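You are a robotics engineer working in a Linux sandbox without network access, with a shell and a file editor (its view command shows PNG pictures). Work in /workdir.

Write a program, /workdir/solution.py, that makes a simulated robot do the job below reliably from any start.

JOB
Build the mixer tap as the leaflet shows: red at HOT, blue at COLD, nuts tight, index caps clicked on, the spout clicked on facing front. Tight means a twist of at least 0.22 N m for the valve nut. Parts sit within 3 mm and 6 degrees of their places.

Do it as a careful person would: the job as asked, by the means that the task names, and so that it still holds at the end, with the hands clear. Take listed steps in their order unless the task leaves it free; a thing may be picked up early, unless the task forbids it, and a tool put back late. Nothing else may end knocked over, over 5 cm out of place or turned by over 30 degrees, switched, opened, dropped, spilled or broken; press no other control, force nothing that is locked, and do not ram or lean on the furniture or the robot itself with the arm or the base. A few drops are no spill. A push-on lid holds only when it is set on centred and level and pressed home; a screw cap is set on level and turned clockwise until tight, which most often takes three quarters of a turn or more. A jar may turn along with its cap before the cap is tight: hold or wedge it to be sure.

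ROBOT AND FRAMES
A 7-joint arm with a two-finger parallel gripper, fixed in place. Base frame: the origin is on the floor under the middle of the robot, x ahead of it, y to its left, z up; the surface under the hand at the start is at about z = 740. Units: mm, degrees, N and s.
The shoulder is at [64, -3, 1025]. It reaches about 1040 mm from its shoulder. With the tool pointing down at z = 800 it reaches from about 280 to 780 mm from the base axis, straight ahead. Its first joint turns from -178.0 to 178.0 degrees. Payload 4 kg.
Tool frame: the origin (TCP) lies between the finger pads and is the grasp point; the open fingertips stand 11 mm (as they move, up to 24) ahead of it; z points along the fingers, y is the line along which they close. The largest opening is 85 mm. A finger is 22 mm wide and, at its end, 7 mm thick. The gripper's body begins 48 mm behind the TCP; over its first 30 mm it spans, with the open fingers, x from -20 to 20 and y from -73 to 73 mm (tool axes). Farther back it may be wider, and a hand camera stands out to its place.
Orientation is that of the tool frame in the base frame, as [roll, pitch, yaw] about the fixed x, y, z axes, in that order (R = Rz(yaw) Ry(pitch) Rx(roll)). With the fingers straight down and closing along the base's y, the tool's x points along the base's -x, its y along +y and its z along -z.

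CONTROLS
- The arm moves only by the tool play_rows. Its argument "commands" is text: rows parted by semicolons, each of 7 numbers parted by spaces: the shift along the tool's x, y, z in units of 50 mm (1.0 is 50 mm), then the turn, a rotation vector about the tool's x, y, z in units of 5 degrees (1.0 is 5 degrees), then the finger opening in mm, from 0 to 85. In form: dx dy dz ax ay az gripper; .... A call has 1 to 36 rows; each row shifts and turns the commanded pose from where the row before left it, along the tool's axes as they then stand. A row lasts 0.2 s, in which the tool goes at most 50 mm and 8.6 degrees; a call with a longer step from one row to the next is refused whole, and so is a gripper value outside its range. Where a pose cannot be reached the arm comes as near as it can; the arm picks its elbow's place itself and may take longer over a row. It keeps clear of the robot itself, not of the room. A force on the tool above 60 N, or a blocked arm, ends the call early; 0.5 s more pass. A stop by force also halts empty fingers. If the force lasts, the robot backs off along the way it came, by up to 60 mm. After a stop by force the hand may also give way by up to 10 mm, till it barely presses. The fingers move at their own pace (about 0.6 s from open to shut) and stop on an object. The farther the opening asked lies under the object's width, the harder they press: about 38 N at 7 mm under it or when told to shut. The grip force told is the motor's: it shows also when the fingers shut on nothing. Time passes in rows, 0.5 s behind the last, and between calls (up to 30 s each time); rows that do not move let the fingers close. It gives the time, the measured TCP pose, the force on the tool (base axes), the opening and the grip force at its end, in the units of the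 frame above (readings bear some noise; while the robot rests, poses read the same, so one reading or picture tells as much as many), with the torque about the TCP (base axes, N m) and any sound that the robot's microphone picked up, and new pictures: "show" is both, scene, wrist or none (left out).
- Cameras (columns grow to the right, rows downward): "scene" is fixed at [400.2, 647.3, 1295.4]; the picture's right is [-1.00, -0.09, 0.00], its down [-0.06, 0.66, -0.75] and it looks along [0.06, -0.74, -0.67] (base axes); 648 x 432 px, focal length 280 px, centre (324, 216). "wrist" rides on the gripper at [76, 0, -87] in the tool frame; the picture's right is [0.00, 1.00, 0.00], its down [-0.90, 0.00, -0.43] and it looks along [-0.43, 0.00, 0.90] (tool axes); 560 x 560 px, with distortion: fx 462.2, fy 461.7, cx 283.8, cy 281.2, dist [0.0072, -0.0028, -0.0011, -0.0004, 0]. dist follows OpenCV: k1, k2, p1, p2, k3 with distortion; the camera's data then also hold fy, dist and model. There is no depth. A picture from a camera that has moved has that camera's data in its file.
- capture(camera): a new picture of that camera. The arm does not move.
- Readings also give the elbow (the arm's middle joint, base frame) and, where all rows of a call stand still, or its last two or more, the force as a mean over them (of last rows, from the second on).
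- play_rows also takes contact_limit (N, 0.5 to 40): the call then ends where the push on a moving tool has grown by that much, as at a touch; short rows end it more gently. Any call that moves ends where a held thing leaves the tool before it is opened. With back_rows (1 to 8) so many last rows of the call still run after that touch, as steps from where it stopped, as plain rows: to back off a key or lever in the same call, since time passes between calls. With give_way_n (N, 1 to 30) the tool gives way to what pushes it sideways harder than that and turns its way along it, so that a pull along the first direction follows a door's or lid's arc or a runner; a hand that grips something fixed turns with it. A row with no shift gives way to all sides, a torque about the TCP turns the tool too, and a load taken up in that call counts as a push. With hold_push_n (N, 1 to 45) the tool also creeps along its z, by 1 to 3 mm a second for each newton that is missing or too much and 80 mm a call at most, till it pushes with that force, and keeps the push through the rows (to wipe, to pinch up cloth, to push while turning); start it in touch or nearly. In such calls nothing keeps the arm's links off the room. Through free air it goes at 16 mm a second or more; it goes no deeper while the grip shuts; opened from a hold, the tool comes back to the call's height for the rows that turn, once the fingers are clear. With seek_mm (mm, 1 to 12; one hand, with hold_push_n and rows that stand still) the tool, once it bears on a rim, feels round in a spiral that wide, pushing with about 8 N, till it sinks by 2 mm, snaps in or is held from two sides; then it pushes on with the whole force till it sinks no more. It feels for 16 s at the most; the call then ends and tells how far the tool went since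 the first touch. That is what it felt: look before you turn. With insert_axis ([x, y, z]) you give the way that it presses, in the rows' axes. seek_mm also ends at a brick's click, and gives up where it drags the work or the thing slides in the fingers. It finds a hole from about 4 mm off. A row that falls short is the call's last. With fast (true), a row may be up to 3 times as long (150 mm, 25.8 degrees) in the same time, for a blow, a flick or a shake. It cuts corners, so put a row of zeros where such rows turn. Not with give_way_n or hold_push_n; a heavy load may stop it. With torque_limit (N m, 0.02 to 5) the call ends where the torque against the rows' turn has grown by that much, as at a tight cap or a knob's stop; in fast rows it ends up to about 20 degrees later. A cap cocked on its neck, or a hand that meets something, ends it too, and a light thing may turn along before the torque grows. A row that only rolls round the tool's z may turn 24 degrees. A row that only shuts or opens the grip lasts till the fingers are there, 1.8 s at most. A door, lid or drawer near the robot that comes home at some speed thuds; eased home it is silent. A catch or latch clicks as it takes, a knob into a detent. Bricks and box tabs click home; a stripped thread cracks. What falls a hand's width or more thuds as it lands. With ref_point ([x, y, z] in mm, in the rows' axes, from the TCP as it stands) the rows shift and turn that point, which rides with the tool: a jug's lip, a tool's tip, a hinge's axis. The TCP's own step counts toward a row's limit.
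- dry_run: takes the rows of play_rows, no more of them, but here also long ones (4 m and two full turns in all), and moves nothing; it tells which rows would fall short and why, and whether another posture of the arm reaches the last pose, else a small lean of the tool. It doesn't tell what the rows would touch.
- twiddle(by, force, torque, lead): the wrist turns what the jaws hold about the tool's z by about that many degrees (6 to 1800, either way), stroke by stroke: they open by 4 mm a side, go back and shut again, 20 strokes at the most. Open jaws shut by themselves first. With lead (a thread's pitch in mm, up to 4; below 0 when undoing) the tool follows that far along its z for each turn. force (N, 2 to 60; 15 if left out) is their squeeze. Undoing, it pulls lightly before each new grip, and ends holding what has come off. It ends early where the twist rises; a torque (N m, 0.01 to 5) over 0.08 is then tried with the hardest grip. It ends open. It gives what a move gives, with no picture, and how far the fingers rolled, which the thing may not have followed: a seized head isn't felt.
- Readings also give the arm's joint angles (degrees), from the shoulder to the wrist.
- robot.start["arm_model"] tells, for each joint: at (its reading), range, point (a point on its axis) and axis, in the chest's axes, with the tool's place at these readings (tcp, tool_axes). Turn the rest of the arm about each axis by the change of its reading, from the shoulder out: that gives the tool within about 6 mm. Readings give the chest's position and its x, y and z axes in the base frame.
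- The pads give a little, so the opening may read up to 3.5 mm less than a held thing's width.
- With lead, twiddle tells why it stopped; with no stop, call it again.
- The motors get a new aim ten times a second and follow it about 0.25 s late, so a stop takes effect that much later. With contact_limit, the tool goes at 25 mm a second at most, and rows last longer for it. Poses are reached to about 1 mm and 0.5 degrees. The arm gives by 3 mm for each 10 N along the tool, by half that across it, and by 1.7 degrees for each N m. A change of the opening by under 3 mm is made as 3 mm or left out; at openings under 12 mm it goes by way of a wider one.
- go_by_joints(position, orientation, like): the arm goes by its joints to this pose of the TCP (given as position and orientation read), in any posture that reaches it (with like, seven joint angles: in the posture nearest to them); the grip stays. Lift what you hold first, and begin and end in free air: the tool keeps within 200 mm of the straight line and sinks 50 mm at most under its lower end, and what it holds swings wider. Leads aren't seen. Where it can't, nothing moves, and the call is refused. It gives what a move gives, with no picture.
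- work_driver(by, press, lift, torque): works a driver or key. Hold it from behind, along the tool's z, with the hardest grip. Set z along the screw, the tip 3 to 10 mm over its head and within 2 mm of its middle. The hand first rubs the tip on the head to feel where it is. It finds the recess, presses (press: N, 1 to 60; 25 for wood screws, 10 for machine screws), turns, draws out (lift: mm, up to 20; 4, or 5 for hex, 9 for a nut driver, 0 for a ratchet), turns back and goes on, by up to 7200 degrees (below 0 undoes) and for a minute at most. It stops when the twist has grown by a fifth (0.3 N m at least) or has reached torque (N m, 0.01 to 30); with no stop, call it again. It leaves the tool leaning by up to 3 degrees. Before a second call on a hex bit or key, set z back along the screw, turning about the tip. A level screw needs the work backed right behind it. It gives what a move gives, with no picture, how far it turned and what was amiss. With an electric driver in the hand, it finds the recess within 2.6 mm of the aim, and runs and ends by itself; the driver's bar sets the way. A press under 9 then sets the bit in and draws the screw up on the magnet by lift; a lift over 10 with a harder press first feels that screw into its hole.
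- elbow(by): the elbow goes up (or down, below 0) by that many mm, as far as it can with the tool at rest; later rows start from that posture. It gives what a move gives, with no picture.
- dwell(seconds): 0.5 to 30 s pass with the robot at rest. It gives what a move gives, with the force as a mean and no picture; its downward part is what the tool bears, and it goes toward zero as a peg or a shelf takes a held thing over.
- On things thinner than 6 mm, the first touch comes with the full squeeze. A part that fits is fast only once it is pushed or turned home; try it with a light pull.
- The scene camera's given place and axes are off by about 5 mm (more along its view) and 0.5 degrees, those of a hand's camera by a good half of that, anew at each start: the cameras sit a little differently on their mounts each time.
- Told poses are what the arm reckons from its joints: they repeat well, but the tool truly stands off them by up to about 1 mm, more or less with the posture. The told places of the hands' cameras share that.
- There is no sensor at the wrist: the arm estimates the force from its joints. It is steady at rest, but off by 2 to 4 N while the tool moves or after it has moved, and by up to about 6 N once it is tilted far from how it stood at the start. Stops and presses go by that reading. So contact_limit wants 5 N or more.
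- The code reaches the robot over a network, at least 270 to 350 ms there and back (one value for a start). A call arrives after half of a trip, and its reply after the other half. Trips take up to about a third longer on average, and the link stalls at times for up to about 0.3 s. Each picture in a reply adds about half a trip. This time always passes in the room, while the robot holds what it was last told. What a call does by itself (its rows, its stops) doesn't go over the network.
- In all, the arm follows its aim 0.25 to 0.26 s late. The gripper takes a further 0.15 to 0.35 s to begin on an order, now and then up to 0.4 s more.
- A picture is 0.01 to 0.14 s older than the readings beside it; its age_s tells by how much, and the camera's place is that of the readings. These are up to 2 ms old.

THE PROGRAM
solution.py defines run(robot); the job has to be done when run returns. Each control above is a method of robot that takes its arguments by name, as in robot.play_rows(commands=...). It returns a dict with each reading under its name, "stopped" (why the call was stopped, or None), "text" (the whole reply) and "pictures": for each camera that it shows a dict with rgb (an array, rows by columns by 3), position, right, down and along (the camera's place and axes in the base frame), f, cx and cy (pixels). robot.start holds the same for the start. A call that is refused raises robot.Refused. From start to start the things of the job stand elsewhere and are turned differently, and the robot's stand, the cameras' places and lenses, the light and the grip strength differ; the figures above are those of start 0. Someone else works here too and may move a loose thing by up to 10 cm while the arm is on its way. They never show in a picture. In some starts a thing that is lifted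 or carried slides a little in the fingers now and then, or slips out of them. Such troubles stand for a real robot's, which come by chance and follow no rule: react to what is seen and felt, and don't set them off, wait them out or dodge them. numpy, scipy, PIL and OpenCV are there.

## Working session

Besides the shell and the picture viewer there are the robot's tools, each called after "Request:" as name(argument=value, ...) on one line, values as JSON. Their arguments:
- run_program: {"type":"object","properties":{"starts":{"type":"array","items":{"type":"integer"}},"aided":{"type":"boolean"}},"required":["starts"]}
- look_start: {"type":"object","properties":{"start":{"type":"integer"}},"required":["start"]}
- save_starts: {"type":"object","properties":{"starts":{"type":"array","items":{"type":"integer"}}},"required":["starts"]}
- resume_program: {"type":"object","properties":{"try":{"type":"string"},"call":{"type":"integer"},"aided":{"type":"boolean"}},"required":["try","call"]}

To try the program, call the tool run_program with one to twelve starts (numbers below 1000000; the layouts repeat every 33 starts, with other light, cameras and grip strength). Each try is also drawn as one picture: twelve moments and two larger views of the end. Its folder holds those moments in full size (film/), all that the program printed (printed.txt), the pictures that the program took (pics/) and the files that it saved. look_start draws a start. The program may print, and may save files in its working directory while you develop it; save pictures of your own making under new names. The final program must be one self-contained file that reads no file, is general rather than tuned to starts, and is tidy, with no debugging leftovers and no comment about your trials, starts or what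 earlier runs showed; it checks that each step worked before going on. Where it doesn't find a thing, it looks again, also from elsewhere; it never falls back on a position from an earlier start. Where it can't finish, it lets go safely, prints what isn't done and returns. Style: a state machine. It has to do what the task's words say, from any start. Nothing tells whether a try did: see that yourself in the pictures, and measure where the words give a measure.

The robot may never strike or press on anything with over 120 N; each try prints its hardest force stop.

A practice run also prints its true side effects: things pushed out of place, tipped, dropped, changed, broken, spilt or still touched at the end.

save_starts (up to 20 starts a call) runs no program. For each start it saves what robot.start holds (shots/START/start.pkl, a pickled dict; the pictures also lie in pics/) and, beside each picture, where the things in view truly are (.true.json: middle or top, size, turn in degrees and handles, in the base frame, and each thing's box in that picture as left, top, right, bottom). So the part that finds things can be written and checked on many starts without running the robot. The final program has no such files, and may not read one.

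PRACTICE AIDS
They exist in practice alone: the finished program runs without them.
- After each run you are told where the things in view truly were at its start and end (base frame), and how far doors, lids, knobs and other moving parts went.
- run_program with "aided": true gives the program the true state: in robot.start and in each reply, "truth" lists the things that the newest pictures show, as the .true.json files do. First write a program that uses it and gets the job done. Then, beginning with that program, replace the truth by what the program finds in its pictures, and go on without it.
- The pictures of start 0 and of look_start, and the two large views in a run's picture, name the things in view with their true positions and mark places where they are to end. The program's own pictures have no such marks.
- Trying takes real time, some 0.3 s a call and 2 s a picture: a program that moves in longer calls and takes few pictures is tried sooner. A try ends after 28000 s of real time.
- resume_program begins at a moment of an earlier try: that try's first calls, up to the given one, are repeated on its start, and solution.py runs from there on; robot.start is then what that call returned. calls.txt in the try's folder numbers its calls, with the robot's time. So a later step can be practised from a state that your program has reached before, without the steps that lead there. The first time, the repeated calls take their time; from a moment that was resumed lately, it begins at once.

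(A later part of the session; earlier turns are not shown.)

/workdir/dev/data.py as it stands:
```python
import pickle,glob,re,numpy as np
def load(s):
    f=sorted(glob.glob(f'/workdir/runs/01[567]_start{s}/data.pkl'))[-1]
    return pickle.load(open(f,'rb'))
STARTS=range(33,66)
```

```bash
cd /workdir; cat dev/lib1.py | head -150; cat dev/m1.py | head -120
```

```text
import numpy as np, cv2, pickle, json, time
from scipy.spatial.transform import Rotation as Rot
def wrap(a): return (a+180)%360-180
def rotv(v): return cv2.Rodrigues(np.radians(np.asarray(v,float)))[0]
def att(h,lean=0,d=0):
    d=np.radians(d)
    return rotv(lean*np.array([np.sin(d),-np.cos(d),0]))@rotv([0,0,h])@np.diag([1.,-1,-1])
def tip(g): return 24.4-57+np.sqrt(57**2-(max(g-10,0)/2)**2)
def eul(R): return [float(v) for v in Rot.from_matrix(R).as_euler('xyz',degrees=True)]
class H:
    def __init__(s,robot,g=85):
        s.r=robot; s.last=robot.start; s.g=g; s.sync(); s.n=0
    def sync(s): s.p=s.mp; s.R=s.mR
    @property
    def mp(s): return np.array(s.last['position'],float)
    @property
    def mR(s): return Rot.from_euler('xyz',s.last['orientation'],degrees=True).as_matrix()
    def log(s,tag):
        r=s.last
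        extra=[l for l in r['text'].split('\n') if not l.startswith(('time','position','orientation','ft_force','wrist_torque','finger_gap','grasp_force','joint','elbow','chest'))]
        print('%-10s t%.0f'%(tag,r['time']),'cmd',s.p.round(1).tolist(),'at',r['position'],r['orientation'],'F',r['ft_force'],'T',r['wrist_torque'],'g',r['finger_gap'],r['grasp_force'],' | '.join(extra)[:330])
    def line(s,p,R=None,step=30,ast=8,a=None):
        p0,R0=a or (s.p,s.R); R=R0 if R is None else R; p=np.array(p,float)
        rv=Rot.from_matrix(R0.T@R).as_rotvec(degrees=True)
        n=int(max(1,np.ceil(np.linalg.norm(p-p0)/step-1e-6),np.ceil(np.linalg.norm(rv)/ast)))
        return [(p0+(p-p0)*k/n,R0@rotv(rv*k/n)) for k in range(1,n+1)]
    def play(s,poses,tag='',**k):
        for i in range(0,len(poses),36):
            rows=[];p0=s.p.copy()
            for p,R in poses[i:i+36]:
                rows.append(' '.join('%.5f'%v for v in [*(s.R.T@(p-s.p)/50),*(Rot.from_matrix(s.R.T@R).as_rotvec(degrees=True)/5),s.g]))
                s.p,s.R=p,R
            s.last=s.r.play_rows(commands=';'.join(rows),**k)
            if s.last['stopped'] or 'hold_push_n' in k:
                d=s.p-p0
                if 'contact_limit' in k and np.linalg.norm(d)>1: d/=np.linalg.norm(d); s.p=p0+d*(d@(s.mp-p0))
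                else: s.sync()
                break
        s.log(tag); return s.last
    def go(s,p,R=None,step=30,tag='go',rest=1,**k):
        L=s.line(p,R,step); return s.play(L+[L[-1]]*rest,tag,**k)
    def dz(s,d,step=30,tag='dz',rest=1,**k): return s.go(s.p+[0,0,d],None,step,tag,rest,**k)
    def grip(s,g): s.g=g; return s.play([(s.p,s.R)]*2,'grip')
    def travel(s,p,h,z=930):
        h0=np.degrees(np.arctan2(s.R[1,0],s.R[0,0])); p=np.array(p,float)
        az=lambda p:np.degrees(np.arctan2(p[1],p[0]-60))
        h0=az(s.p)+wrap(h0-az(s.p)); h=az(p)+wrap(h-az(p))
        a=np.r_[s.p[:2],z]; b=np.r_[p[:2],z]
        L=s.line(a,att(h0)); n=int(max(np.linalg.norm(b-a)/35,abs(h-h0)/8))+1
        L+=[(a+(b-a)*k/n,att(h0+(h-h0)*k/n)) for k in range(1,n+1)]
        L+=s.line(p,a=L[-1]); return s.play(L+[L[-1]]*2,'travel')
    def snap(s,name=None,cam='wrist'):
        r=s.r.capture(camera=cam); pic=r['pictures'][cam]; s.n+=1; s.cap=r
        pickle.dump({'pic':pic,'p':s.mp,'R':s.mR,'truth':r.get('truth'),'gap':s.last['finger_gap']},open('%s.pkl'%(name or 'shot%03d'%s.n),'wb'))
        return pic
    def truth(s,*names):
        for t in s.cap.get('truth') or []:
            if any(n in t['name'] for n in names): print('   TRUE',t['name'],t['centre'],t['yaw'],t['tilt'],t['foot_top_z'],{k:v for k,v in t.items() if k not in ('name','centre','yaw','tilt','foot_top_z','size','box')})
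from vis0 import *
d='../runs/005_start0/'
L=lambda *n:[load(d+k+'.pkl') for k in n]
h=L('body_hot','side_hot','top_hot'); c=L('body_a','body_mid','body_cold','side_mid','top_mid'); m=L('body_a','body_hot','body_mid','top_mid')
out=[]
for nm,cs,ps in (('hot',h,[(598.1,158.3,811,11.5),(598.1,158.3,811,15),(598,158.3,796,25)]),('cold',c,[(598.3,-22.5,811,11.5),(598.3,-22.5,811,15),(598,-22,796,25)]),('spig',m,[(597.5,68.2,849,8),(597.5,68.2,846,10.5),(598,68,802,22)]),
  ('shroud',L('shroud_obl','shroud_top'),[(422,224,766,25),(422,224,766,6)]),('ring',L('ring_obl','ring_top'),[(500,370,749,17.5),(500,370,749,12)]),('handle',L('handle_obl','handle_top'),[(427,370,761,11.5),(427,370,761,5.5)]),
  ('nut',L('nut_obl','nut_top'),[(704,215,756,20.5),(704,215,756,5.5)]),('collar',L('collar_obl','collar_top'),[(675,-294,754,22),(675,-294,754,11)]),('cap',L('cap_obl','cap_top'),[(590,322,754,7),(590,322,751,9.5)]),('valve',L('valve_obl','valve_top'),[(456,117,802,4.5),(456,117,762,11)])):
    F=[]
    for p in ps:
        q,e=fit(cs,p,ws=(4,3,2,2)); print(nm,q,e); F.append(q)
    for cam in cs[:2]:
        uv=cam.proj(np.array(F[0][:3])); S=3; x0,y0=int(uv[0]-90),int(uv[1]-100)
        im=cv2.warpAffine(cam.rgb[:,:,::-1].copy(),np.array([[2.,0,-2*x0],[0,2,-2*y0]]),(360,360),flags=cv2.INTER_CUBIC)
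        im=(255*(im/255.)**.7).astype(np.uint8)
        for q in F:
            for u in (cam.proj(circ(*q,n=36))-[x0,y0])*2: cv2.circle(im,tuple(np.round(u).astype(int)),1,(0,255,0),-1)
        out.append(im)
cv2.imwrite('../view/a.png',np.vstack([np.hstack(out[k:k+5]) for k in range(0,20,5)]))
```

```bash
cd /workdir; grep -ho "stopped[^|]*" runs/0*/printed.txt | sed 's/row [0-9]*/row N/' | cut -c1-260 | sort | uniq -c | sort -rn | head -20; for r in 007 008 009 010 011 012 013; do echo "== $r"; sed -n '/^def run/,$p' runs/${r}_start0/solution.py | cut -c1-200; done | head -190
```

```text
     10 stopped in row N: the force on the tool changed by as much as was asked; the commanded pose now lies on the row's line, as far along as the tool got
      2 stopped in row N: the torque grew by the amount asked; the commanded pose is now the measured one
      2 stopped in row N: the held thing left the tool; the commanded pose is now the measured one
      1 stopped in row N: the force on the tool changed by as much as was asked; the commanded pose now lies on the row's line, as far along as the tool got real 34.3
      1 stopped in row N: the force on the tool changed by as much as was asked; the commanded pose now lies on the row's line, as far along as the tool got real 31.2
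      1 stopped in row N: the force on the tool changed by as much as was asked; the commanded pose now lies on the row's line, as far along as the tool got real 28.1
      1 stopped in row N: the force on the tool changed by as much as was asked; the commanded pose now lies on the row's line, as far along as the tool got real 24.9
      1 stopped in row N: the force on the tool changed by as much as was asked; the commanded pose now lies on the row's line, as far along as the tool got real 21.8
      1 stopped in row N: the force on the tool changed by as much as was asked; the commanded pose now lies on the row's line, as far along as the tool got real 18.5
== 007
def run(robot):
    a=H(robot)
    p=np.array([450,100,950.]);R=att(90)
    a.last=robot.go_by_joints(position=p.tolist(),orientation=eul(R),like=[14,17,0,105,0,58,76]); a.p,a.R=p,R
    for nm,xy,t,h in (('red',(458,119),(600,160),90),('blue',(471,-58),(600,-20),-90)):
        a.g=30; a.travel([*xy,850],h,900); a.snap(nm+'_pre')
        a.go([*xy,796],step=15); a.grip(0); a.dz(30,10); a.snap(nm+'_held'); a.truth(nm+' valve')
        a.travel([*t,796-740+813+25],h,900); a.snap(nm+'_hover'); a.truth(nm+' valve')
        a.dz(-20,10); a.dz(-45,2,'insert',0,contact_limit=10); a.snap(nm+'_in'); a.truth(nm+' valve')
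        a.grip(25); a.dz(50); a.snap(nm+'_done'); a.truth(nm+' valve')
    xy=(706,217); t=(600,160)
    a.g=60; a.travel([*xy,820],90,900); a.snap('nut_pre')
    a.go([*xy,740+2+tip(41)],step=15); a.grip(0); a.dz(30,10); a.snap('nut_held')
    a.travel([*t,24+865],90,900); a.snap('nut_hover'); a.truth('nut')
    a.dz(-70,2,'insert',0,contact_limit=10); a.snap('nut_in'); a.truth('nut','red valve')
== 008
def run(robot):
    a=H(robot)
    p=np.array([450,100,950.]);R=att(90)
    a.last=robot.go_by_joints(position=p.tolist(),orientation=eul(R),like=[14,17,0,105,0,58,76]); a.p,a.R=p,R
    for nm,xy,t,h in (('red',(458,119),(600,160),90),('blue',(471,-58),(600,-20),-90)):
        a.g=30; a.travel([*xy,850],h,900); a.snap(nm+'_pre')
        a.go([*xy,796],step=15); a.grip(0); a.dz(30,10); a.snap(nm+'_held'); a.truth(nm+' valve')
        a.travel([*t,796-740+813+25],h,900); a.snap(nm+'_hover'); a.truth(nm+' valve')
        a.dz(-20,10); a.dz(-45,2,'insert',0,contact_limit=10); a.snap(nm+'_in'); a.truth(nm+' valve')
        a.grip(25); a.dz(50); a.snap(nm+'_done'); a.truth(nm+' valve')
    xy=(706,217); t=(600,160)
    a.g=60; a.travel([*xy,820],90,900); a.snap('nut_pre')
    a.go([*xy,740+2+tip(41)],step=15); a.grip(0); a.dz(30,10); a.snap('nut_held')
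    a.travel([*t,24+865],90,900); a.snap('nut_hover'); a.truth('nut')
    a.dz(-70,2,'insert',0,contact_limit=10); a.snap('nut_in'); a.truth('nut','red valve')
== 009
def run(robot):
    a=H(robot,0) if 'position' in robot.start else None
    if a is None:
        robot.start=robot.dwell(seconds=.5); a=H(robot,0)
    a.log('start')
    for i in range(12):
        a.last=robot.twiddle(by=90,force=20,torque=0.3,lead=2); a.sync(); a.log('tw'); print('   ',a.last['joint angles'][6])
        a.snap(); a.truth('nut')
        if i==0: print(a.last['text'])
== 010
def run(robot):
    a=H(robot,0)
    def head(): return np.degrees(np.arctan2(a.R[1,0],a.R[0,0]))
    def turn(by,st,tag,pitch=1.5,**k):
        n=int(np.ceil(abs(by)/st)); p,R=a.p.copy(),a.R.copy()
        a.play([(p+[0,0,pitch*by*i/n/360],rotv([0,0,by*i/n])@R) for i in range(1,n+1)],tag,**k); print('      q',a.last['joint angles'])
    a.go([600,160,831.5],att(90))
    for i in range(8):
        a.grip(0)
        turn(-180,15,'turn',torque_limit=0.3)
        st=a.last['stopped']; a.snap(); a.truth('nut')
        if st: print(st); break
        a.grip(52); turn(180,20,'back',0)
    a.sync()
    for i in range(14):
        turn(-3,3,'more',0); 
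        if i%3==2: a.snap(); a.truth('nut')
    for i in range(4):
        turn(-10,3,'more',0); a.snap(); a.truth('nut')
== 011
def run(robot):
    a=H(robot,0); a.grip(60); a.dz(80)
    p=np.array([500,150,930.]);R=att(90)
    a.last=robot.go_by_joints(position=p.tolist(),orientation=eul(R),like=[14,17,0,105,0,58,76]); a.p,a.R=p,R
    def part(nm,xy,w,op,tz,t,top,h0=90,h1=90,lim=10,carry=920,depth=70):
        a.g=op; a.travel([*xy,820],h0,carry); a.snap(nm+'_pre')
        off=tz+tip(w)
        a.go([*xy,740+off],step=15); a.grip(0); a.dz(30,10); a.snap(nm+'_held'); a.truth(nm)
        a.travel([*t,top+off+8],h1,carry); a.snap(nm+'_hover'); a.truth(nm)
        a.dz(-depth,2,'insert',0,contact_limit=lim); a.snap(nm+'_in'); a.truth(nm)
    def leave(nm,op):
        a.grip(op); a.dz(40); a.snap(nm+'_done'); a.truth(nm)
    part('shroud',(424,226),50,70,8,(600,160),856); leave('shroud',62)
    part('handle',(429,372),32,50,5,(600,160),856,91+45,135); leave('handle',44)
    part('cap',(592,324),19,40,2,(600,160),856,depth=30)
    for i in range(6): a.dz(-1.5,2,'push'); a.snap(); a.truth('red index')
    leave('cap',30)
    part('ring',(502,372),35,55,1.5,(600,70),852); leave('ring',45)
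    part('collar',(677,-292),44,64,2,(600,70),852,h0=-90,h1=-90); leave('collar',54)
== 012
def run(robot):
    a=H(robot,44); a.dz(110)
    L=50
    s=np.array([725,-56,822.]); R=att(0,L,0)
    p=np.array([600,-56,980.])
    a.go(p,R); print(a.last['joint angles'])
    a.go(s-70*R[:,2]); a.snap('sp_pre'); print(a.last['joint angles'])
    a.go(s,step=10); a.snap('sp_at'); a.grip(0); a.snap('sp_grip'); a.truth('spout')
    for i in range(4): a.dz(12,4); 
    a.snap('sp_lift'); a.truth('neck')
    a.dz(65,10)
    p0=a.p.copy(); p1=np.array([600,70,p0[2]])
    a.play([(p0+(p1-p0)*k/18,att(5*k,L,5*k)) for k in list(range(1,19))+[18,18]],'swing'); print(a.last['joint angles'])
    a.snap('sp_hover'); a.truth('neck'); a.snap('sp_scene','scene')
    a.dz(-60,2,'insert',0,contact_limit=8); a.snap('sp_in'); a.truth('neck')
    for i in range(8):
        a.dz(-2,2,'push'); 
        if i%2: a.snap(); a.truth('neck')
    a.sync(); a.dz(2); a.dz(3); a.dz(3); a.snap(); a.truth('neck'); a.sync()
    a.grip(44); a.go(a.p-70*a.R[:,2],step=10); a.snap('sp_done'); a.truth('neck')
== 013
def run(robot):
    a=H(robot,0); L=50
    a.snap(); a.truth('neck')
    p0=a.p.copy(); p1=np.array([600,70,p0[2]])
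    for j in range(6):
        a.play([(p0+(p1-p0)*k/36,att(2.5*k,L,2.5*k)) for k in range(6*j+1,6*j+7)],'swing'); print(a.last['joint angles'])
        a.snap('sp_hover'); a.truth('neck')
        if a.last['stopped']: return
    a.dz(-60,2,'insert',0,contact_limit=8); a.snap('sp_in'); a.truth('neck')
    for i in range(8):
        a.dz(-2,2,'push'); 
        if i%2: a.snap(); a.truth('neck')
    a.sync(); a.dz(2); a.dz(3); a.dz(3); a.snap(); a.truth('neck'); a.sync()
    a.grip(44); a.go(a.p-70*a.R[:,2],step=10); a.snap('sp_done'); a.truth('neck')
```

```bash
cd /workdir; cat dev/t_find.py; cat dev/t_cal.py | head -40; python - <<'EOF'
import sys; sys.path.insert(0,'dev')
from data import *
import cv2
d=load(33); print(d['T'][0]); print([t['name'] for t in d['T']])
cv2.imwrite('view/hard.png',np.hstack([x['pic']['rgb'] for x in d['shots'] if x['tag']=='stand']+[pickle.load(open('runs/013_start0/sp_done.pkl','rb'))['pic']['rgb']])[...,::-1])
EOF
```

```text
import sys,time,glob; sys.path.insert(0,'dev')
exec(''.join(open(f).read() for f in sorted(glob.glob('src/[1-4]*.py'))))
from data import *
np.set_printoptions(precision=1,suppress=True,linewidth=170)
from multiprocessing import Pool
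cv2.setNumThreads(1)
def one(s):
    d=load(s); t0=time.time(); o=[s]
    mk=lambda tag:[View(x['pic'],x['pose'],x['gap'],np.zeros(6)) for x in d['shots'] if x['tag']==tag]
    F,S,Bv=mk('first'),mk('survey'),mk('body')
    
    r=find_tap(S[1])
    if not r: return o+['NO TAP']
    tap,hot=r; o+=[hot,]
    st=find_stand([S[1]],tap); o.append(st and (tap.local(st.place)[:2],round(st.score,2)))
    mount,tap,q=calibrate(Bv+[S[1],S[4]],tap); o+=[round(q,2)]
    for v in S: v.remount(mount)
    lf=find_leaflet(S,tap); L=[t for t in d['T'] if t['name']=='leaflet']
    if lf and L: o+=['leaf',lf.local(at_height(L[0]['centre'],BENCH))[:2],round(wrap(lf.yaw-L[0]['yaw']-90),1),round(lf.score,1)]
    else: o+=['leaf',lf and tap.local(lf.place),len(L)]
    w=World(); w.tap=tap; w.stand=st; w.leaflet=lf; w.take_stock(S); P=w.loose; good=[]
    for t in d['T']:
        if t['name'] in('leaflet','swan neck spout'): continue
        m=[p for p in P if apart(p.place,t['centre'])<5 and p.kind.name==t['name']]
        if not m: o.append(('MISS',t['name'],tap.local(at_height(t['centre'],BENCH))[:2])); continue
        P.remove(m[0]); good.append((round(m[0].score,2),t['name']))
        if 'handle' in t['name'] and abs(wrap(m[0].yaw-t['yaw'],90))>4: o.append(('YAW',round(wrap(m[0].yaw-t['yaw'],90),1)))
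    o+=[min(good),[('FP',p.kind.name,round(p.score,2),tap.local(p.place)[:2].round().tolist()) for p in P],round(time.time()-t0)]
    return o
with Pool(2) as p:
    for o in p.imap(one,list(STARTS)[:int(sys.argv[1])]): print(*o)
import sys,time; sys.path.insert(0,'dev')
exec(open('src/10_head.py').read()+open('src/30_arm.py').read()+open('src/40_eye.py').read())
from data import *
np.set_printoptions(precision=2,suppress=True,linewidth=170)
SOCK=[(74,16),(74,12.5),(60,25)]; SPIG=[(110,8.5),(68,22)]; SCR=(13,4)
def tap(SOCK=SOCK,SPIG=SPIG,SCR=SCR,half=90,sx=42,sy=138):
    return [(0,s*half,h,r) for s in(1,-1) for h,r in SOCK]+[(0,0,h,r) for h,r in SPIG]+[(a*sx,b*sy,*SCR) for a in(1,-1) for b in(1,-1)]
PTS,OUT=rim_points(tap())
def model(x,v):
    v.remount(x[4:]); R=about_z(x[3]); return PTS@R.T+x[:3],OUT@R.T
res={}
for s in list(STARTS)[:int(sys.argv[1])]:
    d=load(s); t0=time.time()
    sh=[x for x in d['shots'] if x['tag']=='body']+[x for x in d['shots'] if x['tag']=='survey'][1::3]
    V=[View(x['pic'],x['pose'],x['gap'],np.zeros(6)) for x in sh]
    g=np.r_[d['B'],d['yaw'],np.zeros(6)]
    x,q=adjust(V,model,g,[3,3,1,1,3,3,3,.3,.3,.3],(6,5,4,3,2,1.5,1,.7))
    per=[]
    for v in V:
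        v.remount(x[4:]); R=about_z(x[3])
        y,qq=adjust([v],lambda y,v:(PTS@R.T+y,OUT@R.T),x[:3],[2,2,2],(1.5,1,.7)); per.append(y-x[:3])
    print(s,x-g,round(q,2),'per-view rms',np.std(per,axis=0),round(time.time()-t0,1))
    if s<35: print(np.array(per).T)
    res[s]=x
pickle.dump(res,open('/tmp/cal.pkl','wb'))
{'name': 'red valve', 'centre': [458.0, 119.0, 771.0], 'size': [22.0, 22.0, 62.0], 'yaw': -128.0, 'tilt': 0, 'foot_top_z': [740.0, 802.0]}
['red valve', 'valve shroud', 'cross handle', 'blue valve', 'valve shroud', 'cross handle', 'bearing ring', 'spout collar', 'valve nut', 'valve nut', 'blue index cap', 'swan neck spout', 'red index cap', 'leaflet']
```

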